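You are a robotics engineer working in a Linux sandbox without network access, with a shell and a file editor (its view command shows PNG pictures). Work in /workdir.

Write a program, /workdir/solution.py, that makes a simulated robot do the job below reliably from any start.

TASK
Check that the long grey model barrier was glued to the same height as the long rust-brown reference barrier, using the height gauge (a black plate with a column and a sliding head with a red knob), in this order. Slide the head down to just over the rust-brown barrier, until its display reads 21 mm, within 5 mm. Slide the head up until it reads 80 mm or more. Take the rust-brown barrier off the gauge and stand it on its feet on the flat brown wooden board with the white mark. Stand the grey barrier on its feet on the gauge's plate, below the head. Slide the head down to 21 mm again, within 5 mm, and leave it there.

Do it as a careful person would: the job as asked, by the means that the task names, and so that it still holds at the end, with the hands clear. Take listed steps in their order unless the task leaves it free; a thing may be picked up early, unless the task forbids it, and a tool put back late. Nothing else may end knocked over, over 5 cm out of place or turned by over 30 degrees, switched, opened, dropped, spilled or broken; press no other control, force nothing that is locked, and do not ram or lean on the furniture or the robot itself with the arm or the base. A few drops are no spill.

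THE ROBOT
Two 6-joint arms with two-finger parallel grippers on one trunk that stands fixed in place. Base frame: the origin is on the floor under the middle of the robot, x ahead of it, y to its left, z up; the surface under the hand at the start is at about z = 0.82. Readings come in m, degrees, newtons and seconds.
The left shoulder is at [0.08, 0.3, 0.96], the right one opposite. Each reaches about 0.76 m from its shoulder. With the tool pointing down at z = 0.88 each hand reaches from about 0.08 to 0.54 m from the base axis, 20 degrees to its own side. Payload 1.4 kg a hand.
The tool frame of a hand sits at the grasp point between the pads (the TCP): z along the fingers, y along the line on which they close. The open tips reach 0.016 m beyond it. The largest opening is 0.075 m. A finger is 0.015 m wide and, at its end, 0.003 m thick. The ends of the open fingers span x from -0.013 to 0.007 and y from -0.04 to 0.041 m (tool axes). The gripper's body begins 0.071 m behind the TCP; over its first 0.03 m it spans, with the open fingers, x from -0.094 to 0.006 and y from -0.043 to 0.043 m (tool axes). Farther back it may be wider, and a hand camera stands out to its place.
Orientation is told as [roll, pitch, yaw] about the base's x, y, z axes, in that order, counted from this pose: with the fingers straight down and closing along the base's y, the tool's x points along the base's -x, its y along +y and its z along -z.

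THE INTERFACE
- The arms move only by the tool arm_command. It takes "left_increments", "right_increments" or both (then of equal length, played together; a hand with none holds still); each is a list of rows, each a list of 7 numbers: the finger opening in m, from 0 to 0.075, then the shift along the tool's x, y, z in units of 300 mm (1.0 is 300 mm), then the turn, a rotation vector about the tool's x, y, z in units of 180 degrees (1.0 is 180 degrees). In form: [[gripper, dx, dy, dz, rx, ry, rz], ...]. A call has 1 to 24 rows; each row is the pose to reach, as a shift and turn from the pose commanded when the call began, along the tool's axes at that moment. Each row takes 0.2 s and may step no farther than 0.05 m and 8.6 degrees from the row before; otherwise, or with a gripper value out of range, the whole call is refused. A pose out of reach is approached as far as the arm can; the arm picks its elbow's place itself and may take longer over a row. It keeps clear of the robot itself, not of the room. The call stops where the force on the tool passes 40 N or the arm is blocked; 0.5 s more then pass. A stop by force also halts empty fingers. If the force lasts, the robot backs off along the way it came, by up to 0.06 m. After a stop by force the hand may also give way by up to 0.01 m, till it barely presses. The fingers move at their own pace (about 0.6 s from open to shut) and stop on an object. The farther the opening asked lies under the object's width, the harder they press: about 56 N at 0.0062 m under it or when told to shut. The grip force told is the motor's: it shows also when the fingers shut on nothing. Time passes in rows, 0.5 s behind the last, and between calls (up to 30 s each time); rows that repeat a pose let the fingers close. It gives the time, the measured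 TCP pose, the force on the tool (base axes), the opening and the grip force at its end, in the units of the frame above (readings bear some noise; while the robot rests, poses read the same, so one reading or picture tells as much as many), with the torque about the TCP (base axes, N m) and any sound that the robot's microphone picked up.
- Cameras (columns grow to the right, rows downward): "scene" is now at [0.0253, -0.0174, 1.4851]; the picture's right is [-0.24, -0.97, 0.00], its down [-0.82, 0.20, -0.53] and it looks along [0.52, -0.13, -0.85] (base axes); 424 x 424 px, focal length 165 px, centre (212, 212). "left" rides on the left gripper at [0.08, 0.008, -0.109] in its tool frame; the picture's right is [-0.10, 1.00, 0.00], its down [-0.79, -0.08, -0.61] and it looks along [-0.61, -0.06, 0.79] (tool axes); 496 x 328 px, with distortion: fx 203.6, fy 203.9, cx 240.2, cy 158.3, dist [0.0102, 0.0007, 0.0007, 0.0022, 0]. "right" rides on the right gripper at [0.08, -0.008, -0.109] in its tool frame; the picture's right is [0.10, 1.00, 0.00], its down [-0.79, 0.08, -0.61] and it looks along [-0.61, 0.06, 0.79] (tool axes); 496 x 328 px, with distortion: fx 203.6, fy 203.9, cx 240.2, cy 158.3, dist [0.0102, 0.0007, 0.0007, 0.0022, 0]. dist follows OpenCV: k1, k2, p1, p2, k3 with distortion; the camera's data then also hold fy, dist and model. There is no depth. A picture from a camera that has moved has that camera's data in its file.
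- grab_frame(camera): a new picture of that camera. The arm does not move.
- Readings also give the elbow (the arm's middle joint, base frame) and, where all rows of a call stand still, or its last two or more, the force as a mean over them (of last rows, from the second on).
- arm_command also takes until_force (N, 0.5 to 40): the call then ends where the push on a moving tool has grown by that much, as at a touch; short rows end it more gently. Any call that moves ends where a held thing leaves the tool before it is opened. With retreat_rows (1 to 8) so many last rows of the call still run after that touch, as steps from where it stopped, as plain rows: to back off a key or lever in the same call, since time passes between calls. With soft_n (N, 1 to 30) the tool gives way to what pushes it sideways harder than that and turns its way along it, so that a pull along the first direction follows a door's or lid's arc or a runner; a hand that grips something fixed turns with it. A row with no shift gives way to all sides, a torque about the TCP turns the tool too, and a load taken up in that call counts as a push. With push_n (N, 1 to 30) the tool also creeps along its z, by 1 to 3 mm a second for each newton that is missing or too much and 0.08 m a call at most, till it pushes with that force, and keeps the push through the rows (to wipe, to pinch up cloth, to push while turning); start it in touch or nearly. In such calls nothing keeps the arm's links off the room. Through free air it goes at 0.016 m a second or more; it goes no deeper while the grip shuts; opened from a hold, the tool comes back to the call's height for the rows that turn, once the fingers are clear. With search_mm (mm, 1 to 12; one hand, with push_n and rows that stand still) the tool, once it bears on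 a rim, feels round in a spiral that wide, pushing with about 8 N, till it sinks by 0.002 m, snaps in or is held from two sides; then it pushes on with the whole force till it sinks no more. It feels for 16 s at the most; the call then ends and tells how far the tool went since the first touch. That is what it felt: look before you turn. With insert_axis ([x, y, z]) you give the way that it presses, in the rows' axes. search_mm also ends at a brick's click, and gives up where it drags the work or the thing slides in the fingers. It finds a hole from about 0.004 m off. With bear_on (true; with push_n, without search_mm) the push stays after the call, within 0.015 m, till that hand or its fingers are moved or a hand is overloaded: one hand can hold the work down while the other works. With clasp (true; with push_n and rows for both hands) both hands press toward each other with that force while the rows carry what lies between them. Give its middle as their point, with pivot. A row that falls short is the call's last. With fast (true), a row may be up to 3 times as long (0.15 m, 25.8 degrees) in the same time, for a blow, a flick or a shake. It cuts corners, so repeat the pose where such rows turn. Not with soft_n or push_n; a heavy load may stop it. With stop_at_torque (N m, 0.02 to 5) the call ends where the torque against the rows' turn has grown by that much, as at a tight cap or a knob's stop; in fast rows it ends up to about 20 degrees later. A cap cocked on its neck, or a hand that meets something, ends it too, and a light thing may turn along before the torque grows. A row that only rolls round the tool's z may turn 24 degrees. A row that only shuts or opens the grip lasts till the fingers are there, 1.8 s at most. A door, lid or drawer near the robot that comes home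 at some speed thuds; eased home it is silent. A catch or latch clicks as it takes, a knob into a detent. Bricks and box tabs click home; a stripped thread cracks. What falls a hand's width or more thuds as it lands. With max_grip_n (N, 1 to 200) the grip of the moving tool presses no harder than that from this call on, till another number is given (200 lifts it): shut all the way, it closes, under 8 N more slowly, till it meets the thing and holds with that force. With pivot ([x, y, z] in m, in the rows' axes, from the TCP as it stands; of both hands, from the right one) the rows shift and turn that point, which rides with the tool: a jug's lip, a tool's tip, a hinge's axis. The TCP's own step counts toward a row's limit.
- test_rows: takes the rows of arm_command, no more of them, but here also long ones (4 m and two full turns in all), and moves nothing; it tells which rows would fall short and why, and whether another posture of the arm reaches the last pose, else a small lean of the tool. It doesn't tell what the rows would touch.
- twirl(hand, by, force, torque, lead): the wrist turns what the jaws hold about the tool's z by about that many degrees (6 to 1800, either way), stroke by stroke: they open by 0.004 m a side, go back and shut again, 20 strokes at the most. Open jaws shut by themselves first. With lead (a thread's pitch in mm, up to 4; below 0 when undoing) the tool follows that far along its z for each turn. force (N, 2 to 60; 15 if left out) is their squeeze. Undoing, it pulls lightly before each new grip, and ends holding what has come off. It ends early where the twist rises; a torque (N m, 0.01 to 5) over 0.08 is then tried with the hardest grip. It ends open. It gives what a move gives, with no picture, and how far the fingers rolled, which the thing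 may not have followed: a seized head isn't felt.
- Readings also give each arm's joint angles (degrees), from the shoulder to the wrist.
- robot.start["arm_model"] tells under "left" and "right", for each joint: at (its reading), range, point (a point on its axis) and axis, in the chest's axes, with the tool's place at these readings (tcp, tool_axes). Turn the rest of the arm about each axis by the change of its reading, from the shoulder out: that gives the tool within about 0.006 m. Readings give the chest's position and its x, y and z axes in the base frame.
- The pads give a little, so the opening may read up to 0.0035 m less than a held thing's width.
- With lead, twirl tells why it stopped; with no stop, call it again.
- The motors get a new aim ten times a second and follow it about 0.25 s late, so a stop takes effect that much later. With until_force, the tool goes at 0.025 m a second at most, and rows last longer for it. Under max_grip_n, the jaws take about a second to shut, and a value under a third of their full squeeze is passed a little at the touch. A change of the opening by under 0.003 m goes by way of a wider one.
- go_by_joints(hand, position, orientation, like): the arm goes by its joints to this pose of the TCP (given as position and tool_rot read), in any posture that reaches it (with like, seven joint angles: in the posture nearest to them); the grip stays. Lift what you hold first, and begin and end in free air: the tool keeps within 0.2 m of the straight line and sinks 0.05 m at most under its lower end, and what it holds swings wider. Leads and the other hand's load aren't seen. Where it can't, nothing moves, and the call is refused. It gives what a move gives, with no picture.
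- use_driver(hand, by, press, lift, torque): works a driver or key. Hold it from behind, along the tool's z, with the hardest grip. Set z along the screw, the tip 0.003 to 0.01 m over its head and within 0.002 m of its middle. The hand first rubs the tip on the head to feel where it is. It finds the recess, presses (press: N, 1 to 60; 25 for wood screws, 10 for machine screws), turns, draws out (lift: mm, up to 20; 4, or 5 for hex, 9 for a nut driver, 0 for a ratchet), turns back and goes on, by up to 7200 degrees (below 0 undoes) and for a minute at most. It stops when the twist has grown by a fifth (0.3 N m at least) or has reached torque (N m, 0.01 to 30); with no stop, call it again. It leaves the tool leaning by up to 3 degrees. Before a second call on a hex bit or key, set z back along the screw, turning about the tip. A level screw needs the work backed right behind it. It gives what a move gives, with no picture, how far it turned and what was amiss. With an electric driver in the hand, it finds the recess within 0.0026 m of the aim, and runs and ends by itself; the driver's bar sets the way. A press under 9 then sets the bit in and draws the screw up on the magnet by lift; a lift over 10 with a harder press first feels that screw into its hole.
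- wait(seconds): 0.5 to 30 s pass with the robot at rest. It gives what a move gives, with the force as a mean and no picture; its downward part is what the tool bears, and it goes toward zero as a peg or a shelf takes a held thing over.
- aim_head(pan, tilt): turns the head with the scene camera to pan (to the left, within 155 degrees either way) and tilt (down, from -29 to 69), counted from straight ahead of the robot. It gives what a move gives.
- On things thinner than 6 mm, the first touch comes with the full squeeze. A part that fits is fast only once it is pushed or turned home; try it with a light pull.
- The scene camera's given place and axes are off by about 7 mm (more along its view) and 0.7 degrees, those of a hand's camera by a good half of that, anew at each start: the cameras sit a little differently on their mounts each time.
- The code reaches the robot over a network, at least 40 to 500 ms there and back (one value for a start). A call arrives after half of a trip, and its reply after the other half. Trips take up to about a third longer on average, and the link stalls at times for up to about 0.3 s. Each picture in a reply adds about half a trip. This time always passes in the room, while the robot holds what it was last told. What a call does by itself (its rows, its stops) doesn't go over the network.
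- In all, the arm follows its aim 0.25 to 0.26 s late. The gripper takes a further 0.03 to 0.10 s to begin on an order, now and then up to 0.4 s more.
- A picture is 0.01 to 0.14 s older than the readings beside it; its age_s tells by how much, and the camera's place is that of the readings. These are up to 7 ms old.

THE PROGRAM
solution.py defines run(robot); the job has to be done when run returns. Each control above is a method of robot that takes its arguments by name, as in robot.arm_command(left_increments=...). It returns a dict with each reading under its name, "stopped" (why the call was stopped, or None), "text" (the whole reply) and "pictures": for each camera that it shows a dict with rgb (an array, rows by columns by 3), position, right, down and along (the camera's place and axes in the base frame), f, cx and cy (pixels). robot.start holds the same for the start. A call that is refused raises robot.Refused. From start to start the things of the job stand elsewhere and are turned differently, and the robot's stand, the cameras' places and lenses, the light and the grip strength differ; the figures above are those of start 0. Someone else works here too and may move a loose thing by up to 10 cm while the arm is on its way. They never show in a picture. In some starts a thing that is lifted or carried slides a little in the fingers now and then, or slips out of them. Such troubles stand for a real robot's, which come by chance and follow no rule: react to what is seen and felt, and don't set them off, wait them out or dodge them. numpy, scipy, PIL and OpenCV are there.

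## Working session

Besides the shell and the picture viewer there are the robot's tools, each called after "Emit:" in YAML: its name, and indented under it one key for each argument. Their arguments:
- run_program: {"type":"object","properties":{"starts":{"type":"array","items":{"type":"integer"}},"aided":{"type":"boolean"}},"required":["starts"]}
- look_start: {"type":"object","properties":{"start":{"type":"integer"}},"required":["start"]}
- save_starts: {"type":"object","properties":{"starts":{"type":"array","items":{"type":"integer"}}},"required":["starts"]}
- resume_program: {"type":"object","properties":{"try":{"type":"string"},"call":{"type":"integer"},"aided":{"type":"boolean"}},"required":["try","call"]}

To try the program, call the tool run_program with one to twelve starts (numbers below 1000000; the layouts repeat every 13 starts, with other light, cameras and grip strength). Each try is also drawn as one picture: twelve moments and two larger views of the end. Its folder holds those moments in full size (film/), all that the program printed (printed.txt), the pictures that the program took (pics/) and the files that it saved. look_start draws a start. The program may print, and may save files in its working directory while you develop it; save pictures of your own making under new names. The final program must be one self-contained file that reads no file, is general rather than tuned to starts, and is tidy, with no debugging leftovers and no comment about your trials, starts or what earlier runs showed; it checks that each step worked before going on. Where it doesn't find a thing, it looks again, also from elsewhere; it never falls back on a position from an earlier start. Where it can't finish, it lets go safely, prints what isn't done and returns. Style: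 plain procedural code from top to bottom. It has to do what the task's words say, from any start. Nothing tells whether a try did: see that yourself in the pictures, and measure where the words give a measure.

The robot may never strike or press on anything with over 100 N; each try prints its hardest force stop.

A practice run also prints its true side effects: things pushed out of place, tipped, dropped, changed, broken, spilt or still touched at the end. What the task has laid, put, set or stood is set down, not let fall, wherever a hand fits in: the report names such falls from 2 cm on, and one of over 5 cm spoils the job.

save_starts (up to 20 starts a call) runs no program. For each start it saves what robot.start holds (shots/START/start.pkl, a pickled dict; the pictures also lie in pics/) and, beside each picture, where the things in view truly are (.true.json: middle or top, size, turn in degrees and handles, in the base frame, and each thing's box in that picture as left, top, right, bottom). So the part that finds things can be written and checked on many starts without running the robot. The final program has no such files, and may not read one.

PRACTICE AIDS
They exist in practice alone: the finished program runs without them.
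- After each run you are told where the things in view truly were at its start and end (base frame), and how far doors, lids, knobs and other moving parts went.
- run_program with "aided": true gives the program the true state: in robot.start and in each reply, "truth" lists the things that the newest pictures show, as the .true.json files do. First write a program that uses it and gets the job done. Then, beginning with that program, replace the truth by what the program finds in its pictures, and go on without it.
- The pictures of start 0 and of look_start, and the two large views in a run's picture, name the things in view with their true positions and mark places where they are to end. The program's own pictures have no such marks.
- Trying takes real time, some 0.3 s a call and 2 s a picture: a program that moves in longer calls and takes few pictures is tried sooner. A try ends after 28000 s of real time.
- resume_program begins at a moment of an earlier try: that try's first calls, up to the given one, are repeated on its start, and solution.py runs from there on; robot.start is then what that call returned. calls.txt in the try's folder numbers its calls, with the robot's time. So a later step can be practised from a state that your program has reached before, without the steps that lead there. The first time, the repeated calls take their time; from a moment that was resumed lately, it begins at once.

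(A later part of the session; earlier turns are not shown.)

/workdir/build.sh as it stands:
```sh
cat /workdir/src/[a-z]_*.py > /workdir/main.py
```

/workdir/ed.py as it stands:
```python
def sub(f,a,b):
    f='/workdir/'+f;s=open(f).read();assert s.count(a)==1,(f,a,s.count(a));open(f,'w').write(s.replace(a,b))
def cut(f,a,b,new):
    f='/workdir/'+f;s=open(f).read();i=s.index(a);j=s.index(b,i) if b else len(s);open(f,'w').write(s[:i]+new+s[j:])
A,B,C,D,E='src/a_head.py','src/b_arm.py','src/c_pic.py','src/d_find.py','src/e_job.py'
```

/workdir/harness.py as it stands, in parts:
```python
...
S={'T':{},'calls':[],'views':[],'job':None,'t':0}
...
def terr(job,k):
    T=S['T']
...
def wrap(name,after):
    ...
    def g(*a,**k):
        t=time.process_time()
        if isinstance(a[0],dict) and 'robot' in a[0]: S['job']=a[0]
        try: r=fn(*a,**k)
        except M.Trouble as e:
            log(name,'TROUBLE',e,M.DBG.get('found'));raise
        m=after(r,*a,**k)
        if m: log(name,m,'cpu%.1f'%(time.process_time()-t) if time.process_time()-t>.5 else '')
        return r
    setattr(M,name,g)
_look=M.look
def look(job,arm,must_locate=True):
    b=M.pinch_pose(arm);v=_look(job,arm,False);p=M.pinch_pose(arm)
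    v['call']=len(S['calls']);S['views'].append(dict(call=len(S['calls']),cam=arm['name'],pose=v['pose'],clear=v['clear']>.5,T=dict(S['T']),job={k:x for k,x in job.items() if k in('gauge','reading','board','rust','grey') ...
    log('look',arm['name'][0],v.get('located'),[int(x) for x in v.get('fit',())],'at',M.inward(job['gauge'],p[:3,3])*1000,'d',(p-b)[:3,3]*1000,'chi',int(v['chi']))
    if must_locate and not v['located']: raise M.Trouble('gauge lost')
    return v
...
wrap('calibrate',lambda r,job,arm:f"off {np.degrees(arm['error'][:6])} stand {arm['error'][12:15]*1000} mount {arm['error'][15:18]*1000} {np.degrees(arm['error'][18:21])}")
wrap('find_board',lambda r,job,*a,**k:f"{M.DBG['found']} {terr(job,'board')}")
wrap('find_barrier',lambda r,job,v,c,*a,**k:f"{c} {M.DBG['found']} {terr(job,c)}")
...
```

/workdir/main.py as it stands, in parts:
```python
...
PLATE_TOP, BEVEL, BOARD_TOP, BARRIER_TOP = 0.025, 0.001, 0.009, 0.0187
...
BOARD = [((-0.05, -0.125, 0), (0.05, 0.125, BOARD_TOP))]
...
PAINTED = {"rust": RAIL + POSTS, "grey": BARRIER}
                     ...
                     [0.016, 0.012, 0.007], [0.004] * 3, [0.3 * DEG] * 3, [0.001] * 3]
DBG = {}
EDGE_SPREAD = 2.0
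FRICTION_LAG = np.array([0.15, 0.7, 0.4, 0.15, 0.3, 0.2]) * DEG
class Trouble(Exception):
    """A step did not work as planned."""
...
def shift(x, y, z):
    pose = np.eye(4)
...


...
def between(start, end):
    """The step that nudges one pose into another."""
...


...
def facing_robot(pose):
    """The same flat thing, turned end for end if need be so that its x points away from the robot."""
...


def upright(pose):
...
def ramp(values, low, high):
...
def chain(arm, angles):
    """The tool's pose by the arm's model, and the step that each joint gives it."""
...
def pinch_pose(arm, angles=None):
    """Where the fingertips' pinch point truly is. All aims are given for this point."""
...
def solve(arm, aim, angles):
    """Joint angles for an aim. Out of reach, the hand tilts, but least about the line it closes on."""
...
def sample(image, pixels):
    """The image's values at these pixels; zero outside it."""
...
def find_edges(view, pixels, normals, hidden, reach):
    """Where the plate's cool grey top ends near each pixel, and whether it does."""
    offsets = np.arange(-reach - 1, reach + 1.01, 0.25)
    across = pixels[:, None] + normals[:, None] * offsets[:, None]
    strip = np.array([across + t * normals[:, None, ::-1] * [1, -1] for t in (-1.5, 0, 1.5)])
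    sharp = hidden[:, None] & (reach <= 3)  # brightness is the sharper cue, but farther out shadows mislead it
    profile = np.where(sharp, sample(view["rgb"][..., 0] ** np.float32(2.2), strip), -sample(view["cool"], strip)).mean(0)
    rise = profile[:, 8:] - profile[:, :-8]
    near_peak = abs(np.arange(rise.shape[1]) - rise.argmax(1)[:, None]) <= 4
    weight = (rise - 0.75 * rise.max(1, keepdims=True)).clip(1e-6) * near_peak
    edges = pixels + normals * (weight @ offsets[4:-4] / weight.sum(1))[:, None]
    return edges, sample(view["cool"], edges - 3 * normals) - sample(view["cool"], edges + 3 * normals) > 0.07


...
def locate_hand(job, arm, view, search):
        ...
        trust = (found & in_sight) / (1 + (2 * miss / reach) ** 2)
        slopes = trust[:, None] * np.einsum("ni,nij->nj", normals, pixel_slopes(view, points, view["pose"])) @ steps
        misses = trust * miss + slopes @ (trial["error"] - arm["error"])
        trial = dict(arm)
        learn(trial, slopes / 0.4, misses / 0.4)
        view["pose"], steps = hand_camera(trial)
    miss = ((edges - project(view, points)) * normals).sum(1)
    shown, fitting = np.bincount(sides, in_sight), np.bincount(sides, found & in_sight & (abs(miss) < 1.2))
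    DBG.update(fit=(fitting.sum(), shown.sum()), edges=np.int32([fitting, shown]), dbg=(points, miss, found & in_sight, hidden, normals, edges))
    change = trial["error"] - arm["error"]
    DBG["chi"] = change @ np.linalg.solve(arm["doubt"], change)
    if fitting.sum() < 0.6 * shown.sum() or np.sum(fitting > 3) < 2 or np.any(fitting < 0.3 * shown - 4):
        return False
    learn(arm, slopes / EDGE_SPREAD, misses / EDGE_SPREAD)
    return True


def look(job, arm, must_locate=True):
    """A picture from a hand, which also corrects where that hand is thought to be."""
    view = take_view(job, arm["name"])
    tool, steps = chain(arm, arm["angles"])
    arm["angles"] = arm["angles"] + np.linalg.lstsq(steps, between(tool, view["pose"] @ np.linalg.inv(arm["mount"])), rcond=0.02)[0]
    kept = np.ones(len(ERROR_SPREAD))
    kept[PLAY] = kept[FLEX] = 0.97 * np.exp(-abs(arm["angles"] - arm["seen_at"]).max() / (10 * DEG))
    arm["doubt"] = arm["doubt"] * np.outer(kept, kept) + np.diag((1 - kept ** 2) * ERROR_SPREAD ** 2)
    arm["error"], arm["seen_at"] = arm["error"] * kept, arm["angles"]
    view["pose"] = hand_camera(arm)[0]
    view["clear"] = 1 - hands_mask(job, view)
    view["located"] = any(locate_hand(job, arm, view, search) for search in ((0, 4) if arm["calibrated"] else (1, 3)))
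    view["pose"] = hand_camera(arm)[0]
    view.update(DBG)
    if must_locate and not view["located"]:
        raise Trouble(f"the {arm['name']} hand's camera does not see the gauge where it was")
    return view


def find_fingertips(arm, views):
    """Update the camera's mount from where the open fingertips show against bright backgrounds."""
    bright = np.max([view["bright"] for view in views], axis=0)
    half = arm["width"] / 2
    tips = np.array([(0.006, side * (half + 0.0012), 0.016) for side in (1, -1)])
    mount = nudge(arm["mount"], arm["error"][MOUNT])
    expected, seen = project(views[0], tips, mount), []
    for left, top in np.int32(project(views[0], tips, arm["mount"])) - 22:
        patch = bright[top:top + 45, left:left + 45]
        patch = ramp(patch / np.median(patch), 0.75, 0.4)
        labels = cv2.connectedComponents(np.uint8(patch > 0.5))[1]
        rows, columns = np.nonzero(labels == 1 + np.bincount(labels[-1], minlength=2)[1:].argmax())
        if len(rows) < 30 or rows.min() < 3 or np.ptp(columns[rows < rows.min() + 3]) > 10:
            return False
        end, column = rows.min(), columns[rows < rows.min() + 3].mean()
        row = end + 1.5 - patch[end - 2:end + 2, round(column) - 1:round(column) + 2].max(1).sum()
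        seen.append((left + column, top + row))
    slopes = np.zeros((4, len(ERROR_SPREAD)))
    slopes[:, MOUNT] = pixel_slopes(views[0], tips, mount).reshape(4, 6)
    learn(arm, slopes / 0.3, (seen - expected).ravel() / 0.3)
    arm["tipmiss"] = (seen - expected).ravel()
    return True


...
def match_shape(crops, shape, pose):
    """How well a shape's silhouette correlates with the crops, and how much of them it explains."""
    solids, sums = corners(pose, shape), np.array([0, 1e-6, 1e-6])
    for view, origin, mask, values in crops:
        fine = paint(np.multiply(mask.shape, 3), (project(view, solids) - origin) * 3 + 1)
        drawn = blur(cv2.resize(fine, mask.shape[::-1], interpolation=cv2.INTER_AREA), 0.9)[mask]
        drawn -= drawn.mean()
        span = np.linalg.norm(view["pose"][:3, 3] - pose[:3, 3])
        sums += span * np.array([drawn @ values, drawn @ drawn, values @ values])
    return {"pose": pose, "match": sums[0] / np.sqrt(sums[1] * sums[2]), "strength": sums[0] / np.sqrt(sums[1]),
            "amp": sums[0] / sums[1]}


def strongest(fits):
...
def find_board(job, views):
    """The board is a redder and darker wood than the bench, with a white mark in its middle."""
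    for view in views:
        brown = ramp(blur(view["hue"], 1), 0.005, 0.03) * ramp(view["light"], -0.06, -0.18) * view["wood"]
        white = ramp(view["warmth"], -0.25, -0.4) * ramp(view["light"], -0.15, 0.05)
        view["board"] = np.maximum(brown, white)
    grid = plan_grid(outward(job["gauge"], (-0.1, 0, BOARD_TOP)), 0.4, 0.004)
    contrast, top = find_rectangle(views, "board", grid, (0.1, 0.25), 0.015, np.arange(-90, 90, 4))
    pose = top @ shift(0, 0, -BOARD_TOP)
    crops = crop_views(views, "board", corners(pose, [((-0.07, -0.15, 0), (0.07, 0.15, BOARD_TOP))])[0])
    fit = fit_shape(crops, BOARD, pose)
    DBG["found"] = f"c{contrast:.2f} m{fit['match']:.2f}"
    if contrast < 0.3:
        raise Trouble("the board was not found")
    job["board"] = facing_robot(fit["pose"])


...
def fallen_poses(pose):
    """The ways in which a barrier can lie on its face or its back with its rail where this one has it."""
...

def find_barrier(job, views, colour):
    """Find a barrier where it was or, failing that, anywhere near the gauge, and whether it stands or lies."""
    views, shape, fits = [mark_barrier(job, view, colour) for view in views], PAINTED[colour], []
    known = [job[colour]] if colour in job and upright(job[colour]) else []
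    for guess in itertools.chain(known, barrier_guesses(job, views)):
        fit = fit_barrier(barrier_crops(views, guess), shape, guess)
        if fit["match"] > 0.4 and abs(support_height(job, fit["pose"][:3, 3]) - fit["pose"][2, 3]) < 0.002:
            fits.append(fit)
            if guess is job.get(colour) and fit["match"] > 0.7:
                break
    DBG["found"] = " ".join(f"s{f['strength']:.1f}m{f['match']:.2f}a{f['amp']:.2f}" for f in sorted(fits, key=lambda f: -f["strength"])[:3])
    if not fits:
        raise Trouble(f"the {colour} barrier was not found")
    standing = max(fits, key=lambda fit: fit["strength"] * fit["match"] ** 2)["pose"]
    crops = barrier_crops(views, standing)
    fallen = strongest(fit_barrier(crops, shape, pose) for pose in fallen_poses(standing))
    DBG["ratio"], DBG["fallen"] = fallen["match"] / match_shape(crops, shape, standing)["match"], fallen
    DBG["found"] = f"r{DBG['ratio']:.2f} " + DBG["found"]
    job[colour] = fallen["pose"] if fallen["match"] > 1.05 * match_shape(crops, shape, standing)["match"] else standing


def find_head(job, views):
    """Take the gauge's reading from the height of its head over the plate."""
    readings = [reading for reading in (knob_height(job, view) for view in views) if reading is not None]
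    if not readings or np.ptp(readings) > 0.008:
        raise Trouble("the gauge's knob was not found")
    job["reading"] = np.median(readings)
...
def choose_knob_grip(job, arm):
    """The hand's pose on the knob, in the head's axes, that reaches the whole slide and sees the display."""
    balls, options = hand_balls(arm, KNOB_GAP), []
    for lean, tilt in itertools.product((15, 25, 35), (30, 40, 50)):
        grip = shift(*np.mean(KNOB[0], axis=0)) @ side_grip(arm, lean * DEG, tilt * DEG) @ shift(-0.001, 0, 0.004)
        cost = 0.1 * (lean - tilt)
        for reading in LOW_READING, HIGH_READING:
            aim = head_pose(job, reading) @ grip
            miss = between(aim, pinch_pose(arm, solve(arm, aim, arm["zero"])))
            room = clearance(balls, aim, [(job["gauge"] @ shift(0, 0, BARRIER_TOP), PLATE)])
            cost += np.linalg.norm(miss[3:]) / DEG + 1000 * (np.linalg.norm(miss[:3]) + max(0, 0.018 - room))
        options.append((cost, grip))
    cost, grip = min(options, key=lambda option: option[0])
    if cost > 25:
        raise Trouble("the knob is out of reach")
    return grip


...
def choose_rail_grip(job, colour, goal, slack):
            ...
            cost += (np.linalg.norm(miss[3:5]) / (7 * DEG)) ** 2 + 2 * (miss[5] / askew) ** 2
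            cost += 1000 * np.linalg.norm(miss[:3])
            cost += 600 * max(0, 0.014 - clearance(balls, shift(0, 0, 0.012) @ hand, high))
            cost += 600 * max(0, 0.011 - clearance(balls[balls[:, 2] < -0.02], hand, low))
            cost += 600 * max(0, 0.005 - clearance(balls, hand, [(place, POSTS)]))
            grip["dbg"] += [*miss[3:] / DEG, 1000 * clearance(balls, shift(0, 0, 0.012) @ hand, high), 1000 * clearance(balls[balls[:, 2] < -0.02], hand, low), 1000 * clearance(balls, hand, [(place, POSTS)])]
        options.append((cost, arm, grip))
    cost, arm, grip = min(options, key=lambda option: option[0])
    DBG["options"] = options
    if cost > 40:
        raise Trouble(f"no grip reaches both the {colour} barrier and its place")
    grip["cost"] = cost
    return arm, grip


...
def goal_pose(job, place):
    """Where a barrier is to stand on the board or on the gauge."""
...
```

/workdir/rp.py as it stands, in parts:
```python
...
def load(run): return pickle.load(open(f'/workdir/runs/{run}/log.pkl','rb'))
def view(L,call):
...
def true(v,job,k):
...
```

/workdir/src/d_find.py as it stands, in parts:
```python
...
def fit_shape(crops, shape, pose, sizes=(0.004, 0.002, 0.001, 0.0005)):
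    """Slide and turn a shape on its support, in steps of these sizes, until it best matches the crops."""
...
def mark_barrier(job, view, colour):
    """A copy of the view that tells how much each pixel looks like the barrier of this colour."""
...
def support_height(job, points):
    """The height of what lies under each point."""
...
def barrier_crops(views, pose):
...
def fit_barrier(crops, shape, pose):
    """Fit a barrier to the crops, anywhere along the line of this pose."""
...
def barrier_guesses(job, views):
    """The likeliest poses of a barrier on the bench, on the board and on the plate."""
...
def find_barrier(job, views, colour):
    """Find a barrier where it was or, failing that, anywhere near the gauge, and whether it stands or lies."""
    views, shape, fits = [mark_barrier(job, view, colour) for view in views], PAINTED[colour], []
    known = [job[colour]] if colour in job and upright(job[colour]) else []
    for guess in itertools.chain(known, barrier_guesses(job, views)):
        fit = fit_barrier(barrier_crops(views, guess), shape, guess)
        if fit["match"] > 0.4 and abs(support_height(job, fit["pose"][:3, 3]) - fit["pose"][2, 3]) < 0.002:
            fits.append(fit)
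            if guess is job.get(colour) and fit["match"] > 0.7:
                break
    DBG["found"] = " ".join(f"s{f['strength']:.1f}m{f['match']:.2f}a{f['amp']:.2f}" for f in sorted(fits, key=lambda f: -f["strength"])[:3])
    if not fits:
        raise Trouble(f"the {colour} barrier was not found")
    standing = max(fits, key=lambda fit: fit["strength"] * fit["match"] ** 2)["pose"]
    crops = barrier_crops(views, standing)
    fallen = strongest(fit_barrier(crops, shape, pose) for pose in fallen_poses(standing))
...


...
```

```bash
cd /workdir && for r in "0.04, 0.3" "0.0, 0.25" "0.06, 0.22"; do python - "$r" <<'E'
import re,sys
s=open('src/d_find.py').read()
s=re.sub(r'ramp\(view\["light"\] - level, [^)]*\)',f'ramp(view["light"] - level, {sys.argv[1]})',s);open('src/d_find.py','w').write(s)
E
sh build.sh; echo $r; python t_gp.py | tail -9; done
```

```text
0.04, 0.3
fallen 010_start26 0.68 1.16 [0.611, -0.073, 0.854]
fallen 010_start26 0.6 1.27 [0.611, -0.073, 0.854]
fallen 011_start26 0.68 1.15 [0.601, -0.07, 0.854]
56
[[0.61 0.65 0.7  0.75 0.79]
 [5.17 6.18 6.96 8.21 9.39]
 [0.96 0.97 0.98 0.99 1.  ]
 [0.   0.22 0.97 1.5  2.  ]
 [0.   0.47 0.52 1.02 2.43]]
0.0, 0.25
fallen 010_start26 0.68 1.15 [0.611, -0.073, 0.854]
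fallen 010_start26 0.6 1.25 [0.611, -0.073, 0.854]
fallen 011_start26 0.68 1.14 [0.601, -0.07, 0.854]
56
[[ 0.58  0.63  0.69  0.74  0.79]
 [ 6.47  7.21  8.24  9.45 10.59]
 [ 0.96  0.97  0.98  0.99  1.  ]
 [ 0.    0.45  0.98  1.5   2.  ]
 [ 0.    0.29  0.55  1.01  2.05]]
0.06, 0.22
fallen 010_start26 0.68 1.15 [0.611, -0.073, 0.854]
fallen 010_start26 0.61 1.25 [0.611, -0.073, 0.854]
fallen 011_start26 0.68 1.14 [0.601, -0.07, 0.854]
56
[[ 0.6   0.64  0.7   0.76  0.81]
 [ 6.41  7.34  8.36  9.68 10.92]
 [ 0.96  0.97  0.98  0.99  1.  ]
 [ 0.    0.45  0.98  1.5   2.  ]
 [ 0.    0.48  0.55  1.51  2.5 ]]
```

```bash
cd /workdir && python - <<'E'
from ed import *
sub(D,'- level, 0.06, 0.22)','- level, 0.05, 0.25)')
sub(D,'fit["match"] > 0.4 and','fit["match"] > 0.45 and')
E
sh build.sh; cat > t_fb.py <<'E'
from rp import *
import glob,os,re
H.S['f']=open('/dev/null','w')
for p in sys.argv[1:]:
  for run in sorted(glob.glob('runs/'+p)):
    L=load(os.path.basename(run));calls=[v['call'] for v in L['views']];seen=set();print(run[5:])
    for c in re.findall(r'\[(\d+) \d+s\] find_barrier (?:TROUBLE the )?grey',open(run+'/dev.txt').read()):
        cs=[k for k in calls if k<=int(c)][-2:];V=[view(L,k) for k in cs];job,v=V[-1][1:];T=v['T'][H.NAMES['grey']]
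        key=(T['centre'][2]>.84,v['T'][H.NAMES['rust']]['centre'][2]>.845,job['reading']>.04 and T['centre'][2]>.84)
        if key in seen or min(M.pinch_pose(x[2]['arm'])[2,3] for x in V)<.95: continue
        seen.add(key);job.setdefault('board',true(v,job,'board'));g=true(v,job,'grey')
        views=[M.mark_barrier(job,x[0],'grey') for x in V];out=[]
        for guess in [M.goal_pose(job,'gauge'),job['gauge']@M.shift(-.085,.045,0),*M.barrier_guesses(job,views)]:
            f=M.fit_barrier(M.barrier_crops(views,guess),M.BARRIER,guess);d=np.linalg.norm((f['pose']-g)[:3,3])
            ok=abs(M.support_height(job,f['pose'][:3,3])-f['pose'][2,3])<.002
            out.append(f"{'*' if d<.006 and f['pose'][0,0]>0 else '' if ok else '#'}{f['strength']:.0f}/{f['match']*100:.0f}")
        print('  ',np.int8(key),*out,flush=True)
E
(python t_fb.py '012_start2*' > /tmp/b1.txt & python t_fb.py '012_start3[1-8]' > /tmp/b2.txt; wait); cat /tmp/b[12].txt
```

```text
012_start21
   [0 1 0] 3/35 *9/84 *9/84 7/72 4/57 #4/46
   [0 0 0] 0/7 *9/83 *9/83 8/71
   [1 0 1] *8/72 0/38 #7/68 #7/62 1/20 1/17 *9/74 8/65
   [1 0 0] *7/67 0/39 2/24 2/26 *7/70 6/57
012_start23
   [0 1 0] 5/40 *10/86 *10/86 8/72 6/65 #6/64
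   [0 0 0] 0/19 *10/86 *10/86 8/72 2/21 2/23
   [1 0 1] *7/62 0/35 #6/61 #5/46 2/22 3/31 *7/65 6/55
   [1 0 0] *7/61 0/43 2/21 2/23 *7/64 6/51
012_start26
   [0 1 0] 3/34 *10/86 *10/86 8/74 2/38 1/24 5/66 #5/62
   [0 0 0] 0/11 *9/85 *9/85 8/71
   [1 0 1] *7/64 0/25 2/27 2/24 *7/70 6/60
   [1 0 0] *6/56 0/26 #6/77 2/24 *6/70 5/50
012_start31
   [0 1 0] 4/37 *11/87 *11/87 9/73 #10/78 8/64 5/60 #5/56
   [0 0 0] 0/5 *11/87 *11/87 9/72 #10/78 8/64
   [1 0 1] *9/70 1/55 #8/71 #7/66 *9/74 8/62
   [1 0 0] *7/65 1/51 #6/69 #2/21 *8/71 6/53
012_start32
   [0 1 0] 4/35 *10/87 *10/87 8/72 5/65 #5/62
   [0 0 0] 0/13 *10/87 *10/86 8/72
   [1 0 1] *8/74 0/15 #7/71 #7/65 *8/75 7/65
   [1 0 0] *7/68 0/21 *7/67 6/56
012_start33
   [0 1 0] 4/38 *10/86 *10/86 8/73 #7/81 #6/69 5/55 #4/43
   [0 0 0] 0/7 *10/86 *10/86 8/73
   [1 0 1] *9/77 0/34 #8/74 #7/65 *10/78 8/68
   [1 0 0] *8/70 0/34 *8/72 7/58
012_start38
   [0 1 0] 4/37 *11/87 *11/87 9/74 6/62 #5/50
   [0 0 0] 0/9 *10/86 *10/86 9/74
   [1 0 1] *8/67 0/40 #8/69 #6/50 2/23 1/21 *9/71 7/59
   [1 0 0] *7/65 0/40 2/26 2/26 *8/71 6/51
```

```bash
cd /workdir && python - <<'E'
from ed import *
import re
sub(A,'DBG = {}\n','')
sub(C,'''    DBG.update(fit=(fitting.sum(), shown.sum()), edges=np.int32([fitting, shown]), dbg=(points, miss, found & in_sight, hidden, normals, edges))
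    change = trial["error"] - arm["error"]
    DBG["chi"] = change @ np.linalg.solve(arm["doubt"], change)
''','')
sub(C,'    view.update(DBG)\n','')
sub(C,'    arm["tipmiss"] = (seen - expected).ravel()\n','')
sub(C,'''    arm["angles"] = arm["angles"] + np.linalg.lstsq(steps, between(tool, view["pose"] @ np.linalg.inv(arm["mount"])), rcond=0.02)[0]
''','''    finer = between(tool, view["pose"] @ np.linalg.inv(arm["mount"]))  # the camera's pose is told with more digits
    arm["angles"] = arm["angles"] + np.linalg.lstsq(steps, finer, rcond=0.02)[0]
''')
sub(C,'''    profile = np.where(sharp, sample(view["rgb"][..., 0] ** np.float32(2.2), strip), -sample(view["cool"], strip)).mean(0)
''','''    brightness = view["rgb"][..., 0] ** np.float32(2.2)
    profile = np.where(sharp, sample(brightness, strip), -sample(view["cool"], strip)).mean(0)
''')
sub(D,''' "strength": sums[0] / np.sqrt(sums[1]),
            "amp": sums[0] / sums[1]}''',''' "strength": sums[0] / np.sqrt(sums[1])}''')
sub(D,'''    DBG["found"] = f"c{contrast:.2f} m{fit['match']:.2f}"
''','')
cut(D,'def find_barrier(','def find_head(','''def find_barrier(job, views, colour):
    """Find a barrier where it was or, failing that, anywhere near the gauge, and whether it stands or lies."""
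    views, shape, fits = [mark_barrier(job, view, colour) for view in views], PAINTED[colour], []
    known = [job[colour]] if colour in job and upright(job[colour]) else []
    for guess in itertools.chain(known, barrier_guesses(job, views)):
        fit = fit_barrier(barrier_crops(views, guess), shape, guess)
        supported = abs(support_height(job, fit["pose"][:3, 3]) - fit["pose"][2, 3]) < 0.002
        if supported and fit["match"] > 0.45 and fit["strength"] > 3:
            fits.append(fit)
            if guess is job.get(colour) and fit["match"] > 0.76:
                break
    if not fits:
        raise Trouble(f"the {colour} barrier was not found")
    pose = max(fits, key=lambda fit: fit["strength"] * fit["match"] ** 2)["pose"]
    crops = barrier_crops(views, pose)
    fallen = strongest(fit_barrier(crops, shape, lying) for lying in fallen_poses(pose))
    job[colour] = fallen["pose"] if fallen["match"] > 1.05 * match_shape(crops, shape, pose)["match"] else pose


''')
s=open(E).read()
s=re.sub(r'.*grip\["dbg"\].*\n','',s);s=s.replace('    DBG["options"] = options\n','').replace('    grip["cost"] = cost\n','')
s=s.replace('that reaches the whole slide and sees the display.','that best reaches the whole slide.')
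open(E,'w').write(s)
# harness without DBG
s=open('harness.py').read()
s=s.replace("M.DBG.get('found')","fits()").replace("{M.DBG['found']} {terr(job,'board')}","{terr(job,'board')}").replace("{M.DBG['found']}","{fits()}")
s=s.replace(",[int(x) for x in v.get('fit',())]","").replace(",'chi',int(v['chi'])","")
s=s.replace("_look=M.look","""_fb=M.fit_barrier;S['fits']=[]
def fb(*a):
    r=_fb(*a);S['fits'].append(r);return r
M.fit_barrier=fb
def fits():
    F,S['fits']=sorted(S['fits'],key=lambda f:-f['strength']*f['match']**2),[]
    return ' '.join(f"{'s' if M.upright(f['pose']) else 'L'}{f['strength']:.1f}m{f['match']:.2f}" for f in F[:3])
_look=M.look""")
open('harness.py','w').write(s)
E
sh build.sh; grep -n "DBG\|dbg" main.py harness.py; awk 'length>120{print FILENAME": "FNR": "length}' main.py; python -m pyflakes main.py 2>&1 | head; wc main.py; sed -n '/^def find_board/,/^def support_height/p' main.py
```

```text
main.py: 649: 121
python3.13: No module named pyflakes
 1057  6574 50695 main.py
def find_board(job, views):
    """The board is a redder and darker wood than the bench, with a white mark in its middle."""
    for view in views:
        brown = ramp(blur(view["hue"], 1), 0.005, 0.03) * ramp(view["light"], -0.06, -0.18) * view["wood"]
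        white = ramp(view["warmth"], -0.25, -0.4) * ramp(view["light"], -0.15, 0.05)
        view["board"] = np.maximum(brown, white)
    grid = plan_grid(outward(job["gauge"], (-0.1, 0, BOARD_TOP)), 0.4, 0.004)
    contrast, top = find_rectangle(views, "board", grid, (0.1, 0.25), 0.015, np.arange(-90, 90, 4))
    pose = top @ shift(0, 0, -BOARD_TOP)
    crops = crop_views(views, "board", corners(pose, [((-0.07, -0.15, 0), (0.07, 0.15, BOARD_TOP))])[0])
    fit = fit_shape(crops, BOARD, pose)
    if contrast < 0.3:
        raise Trouble("the board was not found")
    job["board"] = facing_robot(fit["pose"])


def mark_barrier(job, view, colour):
    """A copy of the view that tells how much each pixel looks like the barrier of this colour."""
    view = dict(view, clear=view["clear"] * (1 - gauge_mask(job, view)))
    if colour == "rust":
        view["barrier"] = ramp(view["hue"], 0.08, 0.25) * ramp(view["red"], 0.12, 0.35) * ramp(view["bright"], 0.13, 0.2)
        return view
    span = np.linalg.norm(view["pose"][:3, 3] - outward(job["gauge"], (-0.06, 0, 0)))
    size = int(0.018 * view["f"] / span) * 2 + 1
    plate = covered(view, corners(job["gauge"], [((-0.06, -0.125, PLATE_TOP), (0.06, 0.125, PLATE_TOP))]), 3)
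    cool = -view["warmth"].clip(-0.6, 0.05) * (1 - plate) * view["clear"]
    thin = cv2.morphologyEx(np.pad(cool, size, "edge"), cv2.MORPH_TOPHAT, np.ones((size, size)))
    on_wood = ramp(thin[size:-size, size:-size], 0.08, 0.35) * ramp(view["light"], 0.3, 0.15)
    middle = cv2.erode(plate, np.ones((13, 13))) * view["clear"]
    level = blur(view["light"] * middle, size / 3) / (blur(middle, size / 3) + 1e-6)
    on_plate = ramp(view["light"] - level, 0.05, 0.25) * ramp(view["warmth"], -0.1, -0.25)
    view["barrier"] = np.where(plate > 0, on_plate, on_wood)
    green = cv2.dilate(np.float32(blur(view["hue"], 1) < -0.3), np.ones((7, 7)))
    view["clear"] *= np.maximum(1 - np.maximum(plate, green), middle) * (1 - covered(view, corners(job["board"], MARK)))
    return view


def support_height(job, points):
```

```bash
cd /workdir && python - <<'E'
from ed import *
sub(D,'''    pose = top @ shift(0, 0, -BOARD_TOP)
''','''    if contrast < 0.3:
        raise Trouble("the board was not found")
    pose = top @ shift(0, 0, -BOARD_TOP)
''')
sub(D,'''    fit = fit_shape(crops, BOARD, pose)
    if contrast < 0.3:
        raise Trouble("the board was not found")
    job["board"] = facing_robot(fit["pose"])''','''    job["board"] = facing_robot(fit_shape(crops, BOARD, pose)["pose"])''')
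sub(D,'''        view["barrier"] = ramp(view["hue"], 0.08, 0.25) * ramp(view["red"], 0.12, 0.35) * ramp(view["bright"], 0.13, 0.2)
''','''        lit = ramp(view["bright"], 0.13, 0.2)
        view["barrier"] = ramp(view["hue"], 0.08, 0.25) * ramp(view["red"], 0.12, 0.35) * lit
''')
E
sh build.sh
```

```text
(no output)
```

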